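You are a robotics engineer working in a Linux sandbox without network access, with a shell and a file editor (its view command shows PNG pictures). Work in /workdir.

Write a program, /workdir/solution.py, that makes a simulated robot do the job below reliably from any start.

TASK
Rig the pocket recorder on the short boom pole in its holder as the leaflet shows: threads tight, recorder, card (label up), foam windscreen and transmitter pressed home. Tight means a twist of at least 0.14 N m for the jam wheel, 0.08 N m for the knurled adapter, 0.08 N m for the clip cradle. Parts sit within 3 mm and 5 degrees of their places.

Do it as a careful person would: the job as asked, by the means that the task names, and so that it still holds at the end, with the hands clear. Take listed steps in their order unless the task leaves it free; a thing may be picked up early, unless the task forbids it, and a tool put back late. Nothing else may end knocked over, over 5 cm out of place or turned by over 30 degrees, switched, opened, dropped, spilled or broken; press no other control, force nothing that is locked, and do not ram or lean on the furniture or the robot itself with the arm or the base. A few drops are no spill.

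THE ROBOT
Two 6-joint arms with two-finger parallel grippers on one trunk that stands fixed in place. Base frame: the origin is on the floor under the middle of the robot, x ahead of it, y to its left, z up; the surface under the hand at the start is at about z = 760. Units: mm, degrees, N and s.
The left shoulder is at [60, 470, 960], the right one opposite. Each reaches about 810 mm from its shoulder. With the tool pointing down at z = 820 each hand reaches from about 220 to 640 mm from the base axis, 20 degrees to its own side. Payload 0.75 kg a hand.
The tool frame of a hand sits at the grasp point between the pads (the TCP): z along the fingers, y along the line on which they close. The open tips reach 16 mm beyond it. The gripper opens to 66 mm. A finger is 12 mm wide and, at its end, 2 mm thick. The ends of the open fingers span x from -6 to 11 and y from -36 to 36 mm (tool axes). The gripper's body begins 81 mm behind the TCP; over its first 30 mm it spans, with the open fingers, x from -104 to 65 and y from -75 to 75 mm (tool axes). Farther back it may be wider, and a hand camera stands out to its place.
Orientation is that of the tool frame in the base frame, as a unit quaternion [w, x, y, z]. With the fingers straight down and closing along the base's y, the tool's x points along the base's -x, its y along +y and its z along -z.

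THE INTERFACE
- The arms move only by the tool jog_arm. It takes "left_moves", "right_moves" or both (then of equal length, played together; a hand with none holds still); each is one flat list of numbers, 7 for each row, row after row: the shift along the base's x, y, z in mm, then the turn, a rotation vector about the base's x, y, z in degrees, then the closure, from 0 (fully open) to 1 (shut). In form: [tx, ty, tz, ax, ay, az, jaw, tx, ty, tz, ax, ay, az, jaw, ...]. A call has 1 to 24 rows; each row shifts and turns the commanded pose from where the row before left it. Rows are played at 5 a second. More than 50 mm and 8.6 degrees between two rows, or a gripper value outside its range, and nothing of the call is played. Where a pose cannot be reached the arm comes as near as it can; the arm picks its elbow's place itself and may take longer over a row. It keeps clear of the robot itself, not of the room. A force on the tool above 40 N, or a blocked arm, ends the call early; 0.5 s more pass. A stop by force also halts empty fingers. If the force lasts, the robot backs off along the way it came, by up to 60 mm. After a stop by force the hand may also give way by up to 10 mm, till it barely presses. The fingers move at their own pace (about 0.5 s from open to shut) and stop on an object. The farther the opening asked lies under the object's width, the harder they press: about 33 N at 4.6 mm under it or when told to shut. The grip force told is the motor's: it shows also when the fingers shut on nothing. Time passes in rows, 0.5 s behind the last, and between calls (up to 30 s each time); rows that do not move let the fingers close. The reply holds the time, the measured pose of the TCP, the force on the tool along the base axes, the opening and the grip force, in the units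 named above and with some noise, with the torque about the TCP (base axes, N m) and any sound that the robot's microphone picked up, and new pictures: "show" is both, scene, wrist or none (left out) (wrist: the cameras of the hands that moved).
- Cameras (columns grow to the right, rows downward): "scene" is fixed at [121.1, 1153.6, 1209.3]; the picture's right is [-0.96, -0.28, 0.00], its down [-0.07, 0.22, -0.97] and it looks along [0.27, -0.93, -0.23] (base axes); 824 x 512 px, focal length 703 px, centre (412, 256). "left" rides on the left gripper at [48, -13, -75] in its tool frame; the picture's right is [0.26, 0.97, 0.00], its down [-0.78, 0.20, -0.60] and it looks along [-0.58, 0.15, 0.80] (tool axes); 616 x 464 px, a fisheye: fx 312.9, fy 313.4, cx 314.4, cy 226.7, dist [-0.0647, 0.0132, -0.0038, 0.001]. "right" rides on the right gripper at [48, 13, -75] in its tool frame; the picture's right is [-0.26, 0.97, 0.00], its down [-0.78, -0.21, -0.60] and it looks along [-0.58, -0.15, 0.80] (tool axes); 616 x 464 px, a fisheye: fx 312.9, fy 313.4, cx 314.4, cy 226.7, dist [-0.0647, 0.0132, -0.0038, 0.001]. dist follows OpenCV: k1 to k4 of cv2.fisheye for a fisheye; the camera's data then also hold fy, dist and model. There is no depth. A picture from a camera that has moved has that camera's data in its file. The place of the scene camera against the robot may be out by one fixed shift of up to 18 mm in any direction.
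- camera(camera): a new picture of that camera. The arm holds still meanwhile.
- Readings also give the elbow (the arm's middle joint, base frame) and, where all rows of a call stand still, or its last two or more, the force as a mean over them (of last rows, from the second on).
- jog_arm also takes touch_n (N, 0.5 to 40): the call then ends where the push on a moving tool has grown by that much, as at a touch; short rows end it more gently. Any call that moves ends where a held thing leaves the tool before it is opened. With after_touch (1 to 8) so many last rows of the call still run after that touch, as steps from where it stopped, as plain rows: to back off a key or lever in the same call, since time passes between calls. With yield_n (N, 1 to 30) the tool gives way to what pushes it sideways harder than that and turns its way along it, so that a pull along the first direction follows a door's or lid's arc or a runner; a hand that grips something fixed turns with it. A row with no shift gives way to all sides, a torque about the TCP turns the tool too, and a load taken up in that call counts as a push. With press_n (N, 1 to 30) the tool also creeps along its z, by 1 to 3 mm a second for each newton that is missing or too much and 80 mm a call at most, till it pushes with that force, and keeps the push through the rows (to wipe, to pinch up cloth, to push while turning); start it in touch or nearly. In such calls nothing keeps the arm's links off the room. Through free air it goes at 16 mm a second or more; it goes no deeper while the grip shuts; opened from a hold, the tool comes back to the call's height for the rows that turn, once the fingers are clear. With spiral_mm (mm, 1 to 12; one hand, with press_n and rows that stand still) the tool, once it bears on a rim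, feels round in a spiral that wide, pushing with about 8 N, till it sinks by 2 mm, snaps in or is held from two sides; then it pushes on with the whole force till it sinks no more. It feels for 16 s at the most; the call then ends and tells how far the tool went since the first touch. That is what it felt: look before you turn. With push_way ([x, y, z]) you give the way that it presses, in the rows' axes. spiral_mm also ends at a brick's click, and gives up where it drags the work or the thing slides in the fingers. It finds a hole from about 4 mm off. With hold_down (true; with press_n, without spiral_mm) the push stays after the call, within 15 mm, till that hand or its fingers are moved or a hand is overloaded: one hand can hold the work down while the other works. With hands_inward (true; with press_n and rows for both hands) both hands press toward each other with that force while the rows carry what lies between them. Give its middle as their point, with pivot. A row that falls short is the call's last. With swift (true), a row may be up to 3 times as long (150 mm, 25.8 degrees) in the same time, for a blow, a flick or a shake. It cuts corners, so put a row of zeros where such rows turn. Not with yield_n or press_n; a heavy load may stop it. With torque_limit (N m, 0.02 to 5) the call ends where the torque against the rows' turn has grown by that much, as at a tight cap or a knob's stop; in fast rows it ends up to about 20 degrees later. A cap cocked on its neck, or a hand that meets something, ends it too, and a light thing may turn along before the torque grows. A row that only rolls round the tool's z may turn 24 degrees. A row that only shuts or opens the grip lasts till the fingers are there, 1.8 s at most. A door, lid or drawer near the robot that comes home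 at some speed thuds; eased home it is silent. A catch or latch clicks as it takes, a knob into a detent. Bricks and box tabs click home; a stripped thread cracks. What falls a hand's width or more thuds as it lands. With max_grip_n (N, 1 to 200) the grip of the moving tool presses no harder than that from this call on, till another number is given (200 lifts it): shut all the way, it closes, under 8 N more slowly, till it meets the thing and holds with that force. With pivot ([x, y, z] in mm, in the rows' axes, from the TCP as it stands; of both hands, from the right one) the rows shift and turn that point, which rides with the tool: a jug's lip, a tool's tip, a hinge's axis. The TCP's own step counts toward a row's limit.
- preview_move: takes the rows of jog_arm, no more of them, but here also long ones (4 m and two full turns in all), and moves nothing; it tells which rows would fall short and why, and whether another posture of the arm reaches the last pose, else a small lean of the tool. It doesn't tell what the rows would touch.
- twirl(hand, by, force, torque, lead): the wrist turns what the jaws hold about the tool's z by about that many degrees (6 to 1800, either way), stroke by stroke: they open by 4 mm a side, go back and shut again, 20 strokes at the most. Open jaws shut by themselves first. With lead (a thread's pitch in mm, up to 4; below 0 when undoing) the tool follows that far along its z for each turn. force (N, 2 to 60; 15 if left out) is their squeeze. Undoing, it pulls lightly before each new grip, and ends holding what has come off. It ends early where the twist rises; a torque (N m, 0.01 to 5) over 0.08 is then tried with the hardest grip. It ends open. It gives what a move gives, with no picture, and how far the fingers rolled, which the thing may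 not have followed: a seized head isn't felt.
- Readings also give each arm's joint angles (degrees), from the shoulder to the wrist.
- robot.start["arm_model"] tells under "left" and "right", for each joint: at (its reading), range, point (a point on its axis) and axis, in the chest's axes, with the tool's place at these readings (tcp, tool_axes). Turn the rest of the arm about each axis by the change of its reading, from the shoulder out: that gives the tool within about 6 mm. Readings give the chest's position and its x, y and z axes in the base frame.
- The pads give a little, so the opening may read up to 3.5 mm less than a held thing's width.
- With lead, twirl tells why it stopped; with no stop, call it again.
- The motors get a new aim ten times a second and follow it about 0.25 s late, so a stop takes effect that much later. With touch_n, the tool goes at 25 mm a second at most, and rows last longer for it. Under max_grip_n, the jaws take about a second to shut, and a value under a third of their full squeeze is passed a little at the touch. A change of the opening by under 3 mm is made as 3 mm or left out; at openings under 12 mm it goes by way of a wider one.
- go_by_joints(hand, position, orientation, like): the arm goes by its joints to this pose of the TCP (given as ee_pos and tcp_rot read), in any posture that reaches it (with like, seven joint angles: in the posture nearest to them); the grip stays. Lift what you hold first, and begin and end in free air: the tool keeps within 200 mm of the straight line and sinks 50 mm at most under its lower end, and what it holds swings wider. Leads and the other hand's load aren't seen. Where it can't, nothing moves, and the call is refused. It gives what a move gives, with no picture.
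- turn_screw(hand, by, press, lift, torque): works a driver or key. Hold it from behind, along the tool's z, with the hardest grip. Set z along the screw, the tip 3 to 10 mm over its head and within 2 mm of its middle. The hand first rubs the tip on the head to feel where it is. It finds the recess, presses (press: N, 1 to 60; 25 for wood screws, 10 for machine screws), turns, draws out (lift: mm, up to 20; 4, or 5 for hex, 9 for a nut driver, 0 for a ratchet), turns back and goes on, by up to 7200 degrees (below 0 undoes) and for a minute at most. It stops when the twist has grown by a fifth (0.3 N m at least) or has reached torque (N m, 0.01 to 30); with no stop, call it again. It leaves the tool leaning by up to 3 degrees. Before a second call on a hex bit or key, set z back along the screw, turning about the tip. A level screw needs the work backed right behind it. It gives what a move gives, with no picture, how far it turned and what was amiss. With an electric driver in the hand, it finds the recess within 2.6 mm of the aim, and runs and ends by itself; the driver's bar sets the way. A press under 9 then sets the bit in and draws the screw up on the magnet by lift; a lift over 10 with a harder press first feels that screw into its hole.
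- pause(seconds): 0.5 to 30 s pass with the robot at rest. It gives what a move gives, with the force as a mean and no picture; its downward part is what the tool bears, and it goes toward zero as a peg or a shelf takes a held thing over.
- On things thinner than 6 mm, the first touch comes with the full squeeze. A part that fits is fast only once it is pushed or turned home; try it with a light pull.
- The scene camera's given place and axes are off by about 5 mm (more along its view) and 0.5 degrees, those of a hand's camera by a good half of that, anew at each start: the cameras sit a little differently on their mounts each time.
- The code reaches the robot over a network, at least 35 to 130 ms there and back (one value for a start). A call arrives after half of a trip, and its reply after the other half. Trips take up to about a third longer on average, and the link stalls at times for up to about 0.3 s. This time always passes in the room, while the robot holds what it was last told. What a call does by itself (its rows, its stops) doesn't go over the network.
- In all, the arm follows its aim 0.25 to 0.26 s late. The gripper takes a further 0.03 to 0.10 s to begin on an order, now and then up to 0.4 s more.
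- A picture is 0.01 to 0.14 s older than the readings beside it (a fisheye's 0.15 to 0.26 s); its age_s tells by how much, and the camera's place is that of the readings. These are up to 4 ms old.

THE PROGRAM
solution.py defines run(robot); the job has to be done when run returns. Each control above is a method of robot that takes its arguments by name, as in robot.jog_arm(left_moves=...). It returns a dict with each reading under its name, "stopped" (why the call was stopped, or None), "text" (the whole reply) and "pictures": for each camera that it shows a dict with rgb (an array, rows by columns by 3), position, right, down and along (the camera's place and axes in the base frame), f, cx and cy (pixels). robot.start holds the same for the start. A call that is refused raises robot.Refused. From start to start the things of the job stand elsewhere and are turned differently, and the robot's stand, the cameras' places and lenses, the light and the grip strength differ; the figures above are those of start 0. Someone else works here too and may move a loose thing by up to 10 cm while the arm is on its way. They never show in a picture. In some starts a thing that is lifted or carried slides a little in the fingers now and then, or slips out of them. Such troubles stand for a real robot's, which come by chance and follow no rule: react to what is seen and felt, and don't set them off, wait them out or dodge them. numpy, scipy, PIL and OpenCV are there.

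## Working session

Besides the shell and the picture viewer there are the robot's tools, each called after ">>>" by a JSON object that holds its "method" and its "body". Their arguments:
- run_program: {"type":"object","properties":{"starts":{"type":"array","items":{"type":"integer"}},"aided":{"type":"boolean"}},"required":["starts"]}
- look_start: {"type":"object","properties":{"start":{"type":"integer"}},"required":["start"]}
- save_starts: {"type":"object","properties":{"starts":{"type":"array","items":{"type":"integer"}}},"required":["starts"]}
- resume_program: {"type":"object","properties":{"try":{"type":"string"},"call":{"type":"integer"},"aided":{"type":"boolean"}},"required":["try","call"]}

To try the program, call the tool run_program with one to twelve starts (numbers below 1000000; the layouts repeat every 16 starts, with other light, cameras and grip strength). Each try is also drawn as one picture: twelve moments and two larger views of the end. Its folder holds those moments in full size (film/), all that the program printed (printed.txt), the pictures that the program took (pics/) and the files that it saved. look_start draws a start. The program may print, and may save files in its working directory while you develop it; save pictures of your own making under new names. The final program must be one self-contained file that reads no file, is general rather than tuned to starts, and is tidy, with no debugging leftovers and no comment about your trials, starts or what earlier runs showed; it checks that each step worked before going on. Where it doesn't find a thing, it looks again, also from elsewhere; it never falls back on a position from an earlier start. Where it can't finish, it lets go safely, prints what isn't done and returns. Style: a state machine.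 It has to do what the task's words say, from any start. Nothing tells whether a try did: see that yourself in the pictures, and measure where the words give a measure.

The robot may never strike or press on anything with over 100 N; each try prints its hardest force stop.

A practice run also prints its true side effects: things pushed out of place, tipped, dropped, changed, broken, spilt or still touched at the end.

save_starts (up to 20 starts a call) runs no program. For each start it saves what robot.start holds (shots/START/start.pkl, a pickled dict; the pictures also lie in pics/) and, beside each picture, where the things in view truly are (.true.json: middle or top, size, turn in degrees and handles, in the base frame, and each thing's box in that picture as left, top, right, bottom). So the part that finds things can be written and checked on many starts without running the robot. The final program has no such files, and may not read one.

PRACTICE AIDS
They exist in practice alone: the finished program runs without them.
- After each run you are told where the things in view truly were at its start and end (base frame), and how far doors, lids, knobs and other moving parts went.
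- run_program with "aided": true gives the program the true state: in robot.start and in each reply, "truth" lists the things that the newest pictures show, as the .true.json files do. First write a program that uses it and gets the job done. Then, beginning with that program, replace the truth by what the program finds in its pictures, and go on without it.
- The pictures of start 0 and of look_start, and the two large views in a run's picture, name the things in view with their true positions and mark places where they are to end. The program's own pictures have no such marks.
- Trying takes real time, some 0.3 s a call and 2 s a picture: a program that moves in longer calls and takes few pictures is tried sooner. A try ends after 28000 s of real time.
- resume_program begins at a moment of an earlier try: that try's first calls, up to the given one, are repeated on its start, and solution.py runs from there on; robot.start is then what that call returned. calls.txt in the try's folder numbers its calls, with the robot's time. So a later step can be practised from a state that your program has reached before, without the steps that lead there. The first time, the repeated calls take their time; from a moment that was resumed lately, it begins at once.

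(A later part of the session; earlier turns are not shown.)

```bash
cd /workdir; ls; ls dev | head -100; wc -l src/*; cp -r src dev/src_060
```

```text
dev
pics
runs
shots
solution.py
src
start0
adapters.pkl
arm0.py
base.py
build.py
casts.pkl
d.sh
e.py
e1.py
e10.py
e11.py
e12.py
e13.py
e14.py
e15.py
e16.py
e17.py
e18.py
e19.py
e2.py
e3.py
e4.py
e40.py
e42.py
e43.py
e44.py
e45.py
e46.py
e47.py
e48.py
e5.py
e6.py
e7.py
e8.py
e9.py
ebrace.py
ed.py
f1.py
f2.py
final.py
final_059.py
grid0.py
grid1.py
grid2.py
lib.py
loc004.pkl
n.sh
o37.txt
p1.py
q.py
rec.py
s.sh
shapefit.py
src_036
src_039
src_041
src_045
src_052
src_053
src_055
src_056
src_058
t1.py
t10.py
t11.py
t12.py
t13.py
t14.py
t15.py
t16.py
t17.py
t18.py
t19.py
t2.py
t20.py
t21.py
t22.py
t23.pkl
t23.py
t24.py
t25.py
t26.py
t27.py
t28.py
t29.py
t3.py
t30.py
t31.py
t32.py
t33.py
t34.py
t35.py
t36.py
t37.py
t38.py
t39.py
t4.py
t40.py
t41.py
t5.py
t6.py
   183 src/10_geometry.py
   249 src/20_board.py
    99 src/30_calibration.py
   146 src/40_shapes.py
   171 src/45_fitting.py
   292 src/48_finding.py
    74 src/50_room.py
   251 src/55_hand.py
   293 src/60_bench.py
   392 src/70_handling.py
   304 src/80_rigging.py
   296 src/85_pressing.py
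    52 src/90_machine.py
  2802 total
```

```bash
cd /workdir; cat src/55_hand.py src/60_bench.py
```

```text
# ----------------------------------------------------------------------------------------------------------------------
# One arm with its gripper and camera
# ----------------------------------------------------------------------------------------------------------------------
OPEN = 66.0


def sag(q):
    """How far the command must lie from a posture to hold it against gravity."""
    upper, fore, _ = gravity_levers(q)
    none = np.zeros_like(upper)
    return np.stack([none, -0.95 * upper - 0.58 * fore, -0.55 * fore, none, none, none], axis=-1)


def row_between(first, second):
    return np.r_[second[:3, 3] - first[:3, 3], turn_of(second[:3, :3] @ first[:3, :3].T)]


def tolerances(way, across, along, angle):
    """The matrix that scales an error (shift and turn) by what may be missed across a way, along it and in angle."""
    metric = np.eye(6) / angle
    metric[:3, :3] = np.outer(way, way) / along + (np.eye(3) - np.outer(way, way)) / across
    return metric


class Hand:
    """Friction gives each joint a dead band round its command; every move takes that band up ahead of the joint."""
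    PLAY = np.array([0.25, 0.65, 0.52, 0.23, 0.12, 0.28])
    STIFFNESS = np.array([1.2, 3.0, 4.5, 1.8, 1.6, 1.0])
    JUMPINESS, MOST_STRAIN = 0.2, 6.6

    def __init__(self, robot, side, board):
        self.robot, self.side = robot, side
        self.kinematics = Kinematics(robot.start["arm_model"][side], robot.start["chest position"])
        self.calibration = Calibration(self.kinematics, side, board)
        self.sounds = ""
        self.read(robot.start)
        self.aim = self.q + sag(self.q)
        self.jaw = OPEN
        self.squeeze = self.told_squeeze = 200.0
        self.gain = ROOM_GAIN
        self.load, self.width = None, 0.0
        self.seat = self.meant_seat = self.taken_from = np.eye(4)

    def read(self, reply):
        self.angles, self.q = reply[self.side + "_joint angles"], self.kinematics.read(reply, self.side)
        self.gap = reply[self.side + "_finger_gap"]
        self.pinch = reply[self.side + "_finger_force"]
        self.force = np.array(reply[self.side + "_ft_force"])
        self.moment = np.array(reply[self.side + "_moment"])
        self.stopped, self.text = reply.get("stopped"), reply.get("text", "")
        self.sounds += self.text.partition("heard:")[2].partition("\n")[0]

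    @property
    def tool(self):
        return self.calibration.tool(self.q)

    @property
    def part(self):
        return self.tool @ self.seat

    @property
    def twist(self):
        """The torque against a clockwise turn about the vertical, with the friction of the last joint."""
        return (self.moment @ self.tool[:3, 2]) / self.tool[2, 2]

    def joints(self, frames):
        """Readings for tool frames near the present posture, with what the latest picture showed."""
        return self.calibration.joints(inverse(self.calibration.remainder(self.q)) @ frames)

    def send(self, aims, jaw):
        """Play commanded postures, one to a row (more where a row would be too long). True if all were played."""
        steps, last = [], self.aim
        for aim in aims:
            row = row_between(*self.kinematics.forward(np.array([last, aim])))
            count = int(max(norm(row[:3]) / 44.0, norm(row[3:]) / 8.0, np.abs(aim - last).max() / 14.0)) + 1
            steps += [last + (aim - last) * (k + 1) / count for k in range(count)]
            last = aim
        for first in range(0, len(steps), 24):
            part = steps[first:first + 24]
            frames = self.kinematics.forward(np.array([self.aim] + part))
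            rows = [np.r_[row_between(a, b), np.clip(1.0 - jaw / OPEN, 0.0, 1.0)] for a, b in zip(frames, frames[1:])]
            order = {self.side + "_moves": np.ravel(rows).tolist()}
            if self.squeeze != self.told_squeeze:
                order["max_grip_n"] = self.squeeze
            try:
                self.read(self.robot.jog_arm(**order))
            except self.robot.Refused as refusal:
                raise Trouble("a move was refused: %s" % refusal)
            self.aim, self.jaw, self.told_squeeze = part[-1], jaw, self.squeeze
            cut_short = self.stopped or "as far as the arm can" in self.text
            if cut_short:
                self.hold_here()
            if self.load and not self.holds(self.load, self.width):
                raise Lost("the %s slipped out of the fingers" % self.load)
            if cut_short:
                return False
        return True

    def hold_here(self):
        """A call that was cut short leaves the command unknown: set it so that the arm stays where it is."""
        self.aim = self.q + sag(self.q)
        frame = self.kinematics.forward(self.aim)
        x, y, z, w = Rotation.from_matrix(frame[:3, :3]).as_quat().tolist()
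        try:
            self.robot.go_by_joints(hand=self.side, position=frame[:3, 3].tolist(), orientation=[w, x, y, z],
                                    like=self.angles)
        except self.robot.Refused:
            self.aim = self.q + 0.5 * sag(self.q)

    def holds(self, name, width):
        """Whether the opening of the shut fingers is that for a part of this width."""
        return (0.38 * width if name == "foam" else max(0.4, width - 6.0)) < self.gap < width + 3.5

    def strain(self, point, forces):
        """How far the command must run ahead of the joints for a point of the tool to push with these forces."""
        slope = jacobian(lambda q: apply(self.calibration.tool(q), point), self.q)[1]
        return np.degrees(np.asarray(forces, float) @ slope / 1000.0) / self.STIFFNESS

    def strongest(self, point, way):
        """The hardest push along a way at which the arm does not yet count as blocked."""
        return self.MOST_STRAIN / np.abs(self.strain(point, way)).max()

    def follow(self, path, jaw=None, free=True, rest=0, strain=0.0):
        """Pass through postures, one to a row. In `free` air the outcome corrects what is known of the command."""
        jaw = self.jaw if jaw is None else jaw
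        path = np.vstack([self.q, path])
        strain = np.broadcast_to(strain, path[1:].shape)
        ways, anchor, way = [], self.q, np.zeros(6)
        for q in path[1:]:
            moving = np.abs(q - anchor) > 0.1
            way, anchor = np.where(moving, np.sign(q - anchor), way), np.where(moving, q, anchor)
            ways.append(way)
        aims = list(path[1:] + sag(path[1:]) + np.array(ways) * self.PLAY + strain)
        aims = [self.q + sag(self.q) + 0.7 * ways[0] * self.PLAY + strain[0]] + aims + aims[-1:] * rest
        done = self.send(aims, jaw)
        if done and free:
            offset = self.aim - self.q - sag(self.q)
            went = way * (self.q - path[0]) > 0.15
            lash = np.where(went | (np.ptp(path, axis=0) > 2.0), way * self.PLAY, np.clip(offset, -self.PLAY, self.PLAY))
            self.aim = self.aim + 0.7 * (lash - offset)
        return done

    def line(self, goal, step=10.0, angle=4.0):
        """Postures along the straight way of the tool to a frame."""
        start = self.tool
        change = step_to(start, goal)
        count = int(max(norm(change[:3]) / step, norm(change[3:]) / angle)) + 1
        return self.joints(np.array([nudged(start, change * (k + 1) / count) for k in range(count)]))

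    def slide(self, goal, step=10.0, **options):
        path = self.line(goal, step)
        if self.kinematics.slack(path).min() < -8.0:
            raise Trouble("out of reach")
        return self.follow(path, **options)

    def miss(self, goal, point):
        return small_steps(self.tool @ pose(point), goal @ pose(point))

    def steering(self, point, metric, errors):
        """Joint steps that undo errors of a point of the tool. The large joints jerk, so few of them are used."""
        here = self.tool @ pose(point)
        slope = metric @ jacobian(lambda q: small_steps(here, self.calibration.tool(q) @ pose(point)), self.q)[1]
        errors, choices = np.atleast_2d(errors) @ metric, []
        for used in corners((0, 1), (0, 1), (0, 1)):
            part = slope * np.r_[used, 1, 1, 1]
            steps = errors @ part @ np.linalg.inv(part.T @ part + 0.05 * np.eye(6))
            jerks = (norm(part.T[:3]) ** 2).sum() * self.JUMPINESS ** 2 / 2
            choices.append((np.mean(norm(errors - steps @ part.T) ** 2) + jerks, steps))
        return min(choices, key=lambda choice: choice[0])[1]

    def settle(self, goal, point=np.zeros(3), way=EZ, across=0.8, along=1.5, angle=1.5, tries=6):
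        """Bring a point of the tool to its place within the tolerances across and along a way."""
        metric = tolerances(way, across, along, angle)
        for _ in range(tries):
            error = self.miss(goal, point)
            if norm(metric @ error) < 1.2:
                return True
            if not self.follow(self.q + self.steering(point, metric, error), rest=1):
                return False
        return norm(metric @ self.miss(goal, point)) < 2.0

    def plunge(self, goal, point, way, circles=(), force=0.0):
        """Press a point of the tool along a way toward its place, then rub round it in circles of these radii."""
        error = self.miss(goal, point)
        side = unit(np.cross(way, EX if abs(way[0]) < 0.8 else EY))
        rubs = [np.r_[radius * turn(way * angle) @ side, 0, 0, 0] for radius in circles for angle in range(0, 360, 45)]
        errors = np.array([0.5 * error, error] + [error + rub for rub in rubs] + [error] * bool(rubs))
        return self.follow(self.q + self.steering(point, tolerances(way, 0.4, 1.5, 2.0), errors), free=False, rest=1,
                           strain=self.strain(point, force * way))

    def push(self, goal, point, way, force, lead=1.5):
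        """Push a point of the tool along the line that leads to its place, with about that force."""
        ahead = self.miss(goal, point)[:3] @ way
        target = self.joints(shifted(goal, (lead - ahead) * way))
        self.follow([target], free=False, rest=2, strain=self.strain(point, force * way))
        return self.miss(goal, point)[:3] @ way

    def relax(self):
        """Stop pushing on whatever the tool touches."""
        self.follow([self.q], free=False)

    def wait(self, rows=1):
        return self.send([self.aim] * rows, self.jaw)

    def grip(self, jaw, squeeze=200.0):
        """Work the fingers and wait until they stand."""
        self.jaw = jaw
        if jaw < self.gap:
            self.squeeze = squeeze
        for _ in range(4):
            before = self.gap
            self.wait(2)
            pressing = jaw < self.gap and self.pinch > 0.7 * min(squeeze, 22.0)
            if pressing or abs(self.gap - jaw) < 1.5 or abs(self.gap - before) < 0.4:
                break
        self.squeeze = squeeze

    def look(self, cells=0):
        """A picture with the camera's true pose: from the grid where it shows, else from the joints."""
        self.wait(2)
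        picture = Picture(self.robot.camera(camera=self.side)["pictures"][self.side])
        picture.frame = self.tool @ self.calibration.mount
        picture.fingers = picture.hidden = paint(picture, finger_pieces(self.gap), self.tool, 14 if cells else 3)
        if self.load:
            picture.hidden = picture.hidden | paint(picture, SHAPES[self.load], self.tool @ self.seat, 8)
        self.gain = picture.balance(self.gain, 0.16 if cells else 0.07)
        grid = GridFit(picture, picture.frame)
        if grid.solve(cells):
            doubt = 1.0 + 2.0 * (len(self.calibration.sightings) < 6)
            away = small_steps(picture.frame, grid.frame)
            if cells or (norm(away[:3]) < 5.0 * doubt and norm(away[3:]) < 1.5 * doubt):
                self.calibration.add_sighting(self.q, grid.frame, grid.information)
                picture.frame, picture.located = self.tool @ self.calibration.mount, True
                if grid.support > 400:
                    picture.frame = grid.frame
        picture.hidden = picture.fingers
        picture.tool = picture.frame @ inverse(self.calibration.mount)
        return picture

    def find_fingers(self, picture):
        """Learn from the edges of the open fingers how the camera sits on the tool."""
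        masked, picture.hidden = picture.hidden, np.zeros_like(picture.hidden)
        camera = inverse(self.calibration.mount)
        fingers = [Piece(apply(camera, piece.points), "dark") for piece in finger_pieces(self.gap)[:2]]
        fit = Fit([picture], fingers, picture.frame, loose(4.0, 0.5), (24, 16, 10, 6, 4, 3, 2, 2))
        picture.hidden = masked
        if fit.quality > 0.3:
            mount = inverse(fit.frame @ camera) @ picture.frame
            axes = np.kron(np.eye(2), mount[:3, :3])
            self.calibration.add_seat(mount, axes @ np.linalg.inv(fit.spread) @ axes.T)
        return fit
# ----------------------------------------------------------------------------------------------------------------------
# Moving about over the board, and looking at it
# ----------------------------------------------------------------------------------------------------------------------
SIGHT = unit([-0.25, 0.0, 0.97])


def tool_turns(azimuth, lean, spin):
    """Tool orientations that point down, leaned toward an azimuth; without spin the camera is on the near side."""
    return about(2, azimuth) @ about(1, 180.0 - np.asarray(lean, float)) @ about(2, spin)


def spaced(waypoints, kinematics, step):
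    """Postures along straight joint moves, no more than `step` mm apart at the tool."""
    path = []
    for first, second in zip(waypoints, waypoints[1:]):
        probe = kinematics.forward(first + np.linspace(0, 1, 9)[:, None] * (second - first))
        moves = small_steps(probe[:-1], probe[1:])
        length = 8 * max(norm(moves[:, :3]).max(), 5.6 * norm(moves[:, 3:]).max(), 0.45 * np.abs(second - first).max())
        count = int(length / step) + 1
        path += list(first + np.arange(1, count + 1)[:, None] / count * (second - first))


class Bench:
    """The board with what is known to lie on it, and the two hands. One hand works while the other is parked."""

    def __init__(self, robot):
        self.board = find_board(robot.start)
        self.hands = {side: Hand(robot, side, self.board) for side in ("right", "left")}
        self.parts, self.upset, self.searches = {}, set(), dict.fromkeys(WIDTHS, 0)
        self.fixtures = boxes_at(np.eye(4), [((-150, 150), (-450, 450), (0, 40)), ((20, 150), (-80, 420), (0, 105))])
        self.random = np.random.default_rng(0)
        self.out, self.fur_side = {"right", "left"}, BOARD_HALF[0] - 3.0

    def boxes(self, *without):
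        boxes = surroundings(self.board) + fur_box(self.fur_side) + self.fixtures
        for name, frame in self.parts.items():
            if name not in without:
                boxes = boxes + boxes_at(frame, BOUNDS[name])
        return boxes

    def balls(self, hand, jaw=None):
        balls = hand_balls(max(hand.gap, jaw or 0.0))
        return np.vstack([balls, load_balls(hand.load, hand.seat)]) if hand.load else balls

    def route(self, hand, goal, jaw=None):
        """Waypoints to a posture: straight if there is room, else the shortest detour overhead that is found."""
        calibration, balls, boxes = hand.calibration, self.balls(hand, jaw), FLOORS + self.boxes()
        ends = calibration.modelled(np.array([hand.q, goal]), calibration.terms)
        tight = room_for(ends, balls, boxes)

        def spare(waypoints):
            frames = calibration.modelled(spaced(waypoints, hand.kinematics, 12.0), calibration.terms)
            away = norm(frames[:, None, :3, 3] - ends[:, :3, 3])
            return (room_for(frames, balls, boxes) - np.minimum(28.0, (0.8 * tight - 1.0 + 0.2 * away).min(axis=1))).min()

        def lifted(index, height):
            shift = height * np.r_[self.random.normal((-0.3, 0.0), 0.35), 1.0]
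            q = calibration.joints(shifted(ends[index], shift))
            return np.clip(q, *(hand.kinematics.limits + (5.0, -5.0)).T)

        options = [[hand.q, goal]]
        for height in np.repeat((25.0, 50.0, 80.0, 120.0, 170.0, 140.0, 200.0, 240.0), 4):
            first, second = lifted(0, height), lifted(1, height)
            options += [[hand.q, first, goal], [hand.q, second, goal], [hand.q, first, second, goal]]
        best = (-1e3, None)
        for waypoints in options:
            if len(waypoints) > 2 and (np.ptp(np.array(waypoints)[:, 3::2], axis=0)
                                       > np.abs(goal - hand.q)[3::2] + 90.0).any():
                continue
            if len(waypoints) == 2 or hand.kinematics.slack(np.array(waypoints[1:-1])).min() > -5.0:
                best = max(best, (spare(waypoints), waypoints), key=lambda option: option[0])
                if best[0] >= 0.0:
                    break
        if best[0] < -8.0:
            raise Trouble("no free way")
        return best[1]

    def make_way(self, hand):
        for side in self.out - {hand.side}:
            self.park(self.hands[side])
        self.out = {hand.side}

    def travel(self, hand, goal, jaw=None):
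        """Go to a posture through free air, with the other hand out of the way."""
        self.make_way(hand)
        self.go(hand, goal, jaw)

    def go(self, hand, goal, jaw=None):
        path = spaced(self.route(hand, goal, jaw), hand.kinematics, 40.0)
        before = np.vstack([hand.q, path])[-2]
        if not hand.follow(np.vstack([path[:-1], before + np.array([[0.6], [0.9], [1.0]]) * (goal - before)]), jaw):
            raise Trouble("the %s arm was stopped: %s" % (hand.side, hand.stopped))

    def park(self, hand):
        outward = 1.0 if hand.side == "left" else -1.0
        self.go(hand, hand.kinematics.backward(pose((330.0, 560.0 * outward, 1030.0), tool_turns(0.0, 0.0, 0.0))))

    def viewpoint(self, hand, target, distance, elevation=60.0, unlike=(), toward=None, without=()):
        """A posture that shows a point between the fingers, seen from about that elevation or along `toward`."""
        count = 1500
        turns = tool_turns(self.random.uniform(-180, 180, count), 85.0 * np.sqrt(self.random.uniform(0, 1, count)),
                           self.random.uniform(-180, 180, count))
        sights = turns @ SIGHT
        eyes = target - distance * sights
        frames = pose(eyes - turns @ hand.calibration.mount[:3, 3], turns)
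        q = hand.calibration.joints(frames)
        if toward is None:
            cost = np.abs(np.degrees(np.arcsin(-sights[:, 2])) - elevation)
        else:
            cost = np.degrees(np.arccos(np.clip(sights @ unit(toward), -1.0, 1.0)))
        cost = cost + 0.08 * np.abs(q - hand.q).max(axis=1) + 0.04 * np.abs(q[:, 3::2]).max(axis=1)
        for eye in unlike:
            cost += 1.3 * np.maximum(0.0, 40.0 - np.degrees(np.arccos(np.clip(sights @ unit(target - eye), -1.0, 1.0))))
        good = np.flatnonzero((hand.kinematics.slack(q) > 4.0) & (q[:, 4] > 20.0))
        good = good[room_for(frames[good], self.balls(hand), FLOORS + self.boxes()) > 22.0]
        if not len(good):
            return None, 1e3
        lines = target - sights[good, None] * np.linspace(15.0, distance, 20)[:, None]
        cost[good] += 60.0 * (clearance(lines, 0.0, self.boxes(*without)) < 2.0)
        best = good[np.argmin(cost[good])]
        return q[best], cost[best]

    def view(self, target, distance, hand=None, cells=0, **wishes):
        """A picture of a point, by the given hand or else by the one that is better placed."""
        for _ in range(3):
            choices = []
            for other in [hand] if hand else self.hands.values():
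                q, cost = self.viewpoint(other, np.asarray(target, float), distance, **wishes)
                choices.append((cost + 15.0 * (other.side not in self.out), other, q))
            _, chosen, q = min(choices, key=lambda choice: choice[0])
            if q is None:
                distance *= 1.2
                continue
            try:
                self.travel(chosen, q)
                return chosen.look(cells)
            except Lost:
                raise
            except Trouble as trouble:
                print("on the way to a view: %s" % trouble)
        raise Trouble("no place to look from")

    def anchor(self, hand):
        """Tie an arm to the board with a picture of the board's corner on its side."""
        end = 1.0 if hand.side == "left" else -1.0
        for x, y, distance in ((-60, 340, 270), (-90, 360, 240), (0, 330, 300), (-100, 300, 270), (40, 360, 250)):
            picture = self.view((x, y * end, 0.0), distance, hand, cells=4, elevation=80.0)
            if picture.located:
                hand.find_fingers(picture)
                return picture
        raise Trouble("the board's grid was not recognised")

    def survey(self):
        """Pictures of the whole board from both hands."""
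        pictures = []
        for side, end in (("left", 1.0), ("right", -1.0)):
            hand = self.hands[side]
            if not hand.calibration.sightings:
                pictures.append(self.anchor(hand))
            middle = np.clip(-self.board[1], -100.0, 100.0)
            for x, share in ((30, 0.0), (-50, 0.25), (0, 0.5), (-50, 0.75), (10, 1.0)):
                y = 370.0 * end + share * (middle - 370.0 * end)
                pictures.append(self.view((x, y, 0.0), 260.0, hand, elevation=68.0,
                                          unlike=[picture.frame[:3, 3] for picture in pictures[-1:]]))
                if pictures[-1].located and len(hand.calibration.seats) < 4:
                    hand.find_fingers(pictures[-1])
        return [picture for picture in pictures if picture.located]

    def covers(self, *without):
        return [(SHAPES[name], frame) for name, frame in self.parts.items() if name not in without]

    def take_stock(self):
        """Find the holder, the parts and the wooden blocks."""
        pictures = self.survey()
        self.board = np.mean([hand.calibration.terms[:3] for hand in self.hands.values()], axis=0)
        holder = find_holder(pictures)
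        note('holder', holder.frame[:3, 3], round(holder.quality, 2), len(pictures))
        if holder.quality < 0.2:
            raise Trouble("the pole's holder was not found")
        self.parts = {"holder": holder.frame, "stud": flat(*holder.frame[:2, 3], 0.0, 0.0)}
        for name in ("wheel", "transmitter", "cradle", "recorder", "foam", "adapter", "card"):
            fit = search(name, pictures, self.covers(), Evidence(pictures, main_colour(name), self.covers()), EVERYWHERE)
            note('stock', name, fit and (fit.frame[:3, 3], round(fit.merit, 2)))
            if fit and fit.merit > 0.3:
                self.parts[name] = fit.frame
        self.fixtures = find_blocks(pictures, self.covers())

    def views(self, target, distance, count=2, earlier=(), **wishes):
        """Pictures of a point from different sides."""
        pictures = list(earlier)
        for _ in range(count):
            pictures.append(self.view(target, distance, unlike=[picture.frame[:3, 3] for picture in pictures], **wishes))
        return pictures

    def refit(self, name, pictures, shift=3.0, yaw=6.0, least=0.35):
        """Correct the place of a part from new pictures. False if it is not there."""
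        guess = self.parts[name]
        fit = Fit(pictures, SHAPES[name], guess, lying_spread(guess, shift, yaw), (14, 10, 7, 5, 3, 2, 2), self.covers(name))
        note('refit', name, step_to(guess, fit.frame), round(fit.quality, 2), round(fit.seen, 2), off_truth(self, name, fit.frame))
        if fit.quality < least or fit.seen < 0.7 * least:
            return False
        self.parts[name] = squared_up(name, fit.frame)
        return True

    def spot_part(self, name, pictures, region, least):
        """Search pictures for a part, and take note of its place if it is there. One that fell may lie on the holder."""
        fallen, covers = name in self.upset, self.covers(name)
        pole = [(SHAPES["holder"][1:], self.parts["holder"])] * (name in ("cradle", "recorder", "foam"))
        on_holder = (blackness if name == "cradle" else main_colour(name), pole + self.covers(name, "holder"))
        best = None
        for likeness, masks in [(main_colour(name), covers)] + [on_holder] * fallen:
            if best is None or best.merit < BELIEVED[name] + 0.15:
                fit = search(name, pictures, covers, Evidence(pictures, likeness, masks), region, fallen)
                note('find', name, region.sum(), fit and (fit.frame[:3, 3], fit.frame[2, :3], round(float(fit.merit), 2), off_truth(self, name, fit.frame)))
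                if fit and fit.merit > (best.merit if best else least):
                    best = fit
        if best:
            self.parts[name] = squared_up(name, best.frame)
        return best is not None

    def spot_on_rig(self, name):
        """A part that fell over the rig may have come to rest on top of it."""
        rig = [other for other, frame in self.parts.items() if other == "stud" or frame[2, 3] > STUD_SHOULDER - 10.0]
        top = max(apply(self.parts[other], solid_points(other))[:, 2].max() for other in rig)
        spot = np.r_[self.parts["stud"][:2, 3], top - 4.0]
        pictures = self.views(spot + 10.0 * EZ, 200.0, 3, elevation=45.0, without=rig)
        alike = [cover for cover in self.covers() if cover[0][0].tint == SHAPES[name][0].tint]
        evidence = Evidence(pictures, main_colour(name), alike)
        fit = search(name, pictures, self.covers(), evidence, norm(MAP - spot[:2]) < 80.0, True, spot[2])
        note('on rig', name, fit and (fit.frame[:3, 3], fit.frame[2, :3], round(float(fit.merit), 2), off_truth(self, name, fit.frame)))
        if fit and fit.merit > BELIEVED[name] and apply(fit.frame, middle_of(name))[2] > STUD_SHOULDER:
            self.parts[name] = squared_up(name, right_way_round(name, pictures, fit.frame, self.covers()))
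        return name in self.parts

    def find(self, name):
        """Look for a loose part: where it was last, round that place, on the rig, and all over the board."""
        unsearched, least = EVERYWHERE.copy(), max(0.28, BELIEVED[name] - 0.06 * self.searches[name])
        near_rig = name not in self.parts or norm(self.parts[name][:2, 3] - self.parts["stud"][:2, 3]) < 120.0
        for attempt in range(5):
            if name in self.parts:
                spot = apply(self.parts[name], middle_of(name))
                distance = 210.0 if name == "recorder" else 175.0
                pictures = self.views(spot, distance, 2 + (name in self.upset), without=(name,))
                if spot[2] > STUD_SHOULDER and self.refit(name, pictures):
                    return
                away = norm(MAP - spot[:2])
                if self.spot_part(name, pictures, away < 35.0, least):
                    self.parts[name] = right_way_round(name, pictures, self.parts[name], self.covers(name))
                    points = apply(self.parts[name], solid_points(name))
                    if clearance(points, 0.0, fur_box(self.fur_side)) < 25.0:
                        self.fur_side = points[:, 0].max() + 25.0
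                    return self.find_front(name)
                if attempt > 0 and name in self.upset:
                    unsearched &= away > 20.0
                self.upset.update([name] * (attempt > 0))
                pictures = self.views(spot * (1, 1, 0), 290.0, 3, pictures, elevation=70.0, without=(name,))
                if self.spot_part(name, pictures, unsearched & (away < 200.0), 0.8 * least):
                    continue
                del self.parts[name]
            if near_rig and name in self.upset and self.spot_on_rig(name):
                continue
            near_rig = False
            self.upset.add(name)
            self.spot_part(name, self.survey(), unsearched, 0.7 * least)
        self.searches[name] += 1
        raise Trouble("the %s was not found" % name)

    def find_front(self, name):
        """The outlines do not tell where the foam's mouth and the labels are: look for them on both sides.
        If only one side can be seen well, and is blank, the other is the front."""
        if name not in FRONTS or (name == "card" and self.parts[name][2, 2] < 0.9) or (
                name == "transmitter" and name not in self.upset):
            return
        spot, facing = FRONTS[name]
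        sides, eyes, blank = [self.parts[name], flipped(name, self.parts[name], np.cross(facing, EX))], [[], []], [0.0, 0.0]
        for side in (0, 1, 0, 1):
            frame = sides[side]
            middle, outward = apply(frame, spot), frame[:3, :3] @ facing
            if outward[2] < -0.7:
                continue
            picture = self.view(middle, 150.0, toward=-outward - 0.8 * EZ, without=(name,), unlike=eyes[side])
            eyes[side].append(picture.frame[:3, 3])
            fit = Fit([picture], SHAPES[name][:1], frame, lying_spread(frame, 1.5, 3.0), covers=self.covers(name))
            squarely = unit(picture.frame[:3, 3] - middle) @ outward
            note('squarely', round(squarely, 2))
            if squarely > 0.3 and shows_front(name, picture, fit.frame):
                self.parts[name] = frame
                return
            blank[side] = max(blank[side], squarely)
        if min(blank) > min(0.5, max(blank) - 0.15):
            raise Trouble("the front of the %s was not seen" % name)
        self.parts[name] = sides[np.argmin(blank)]
```

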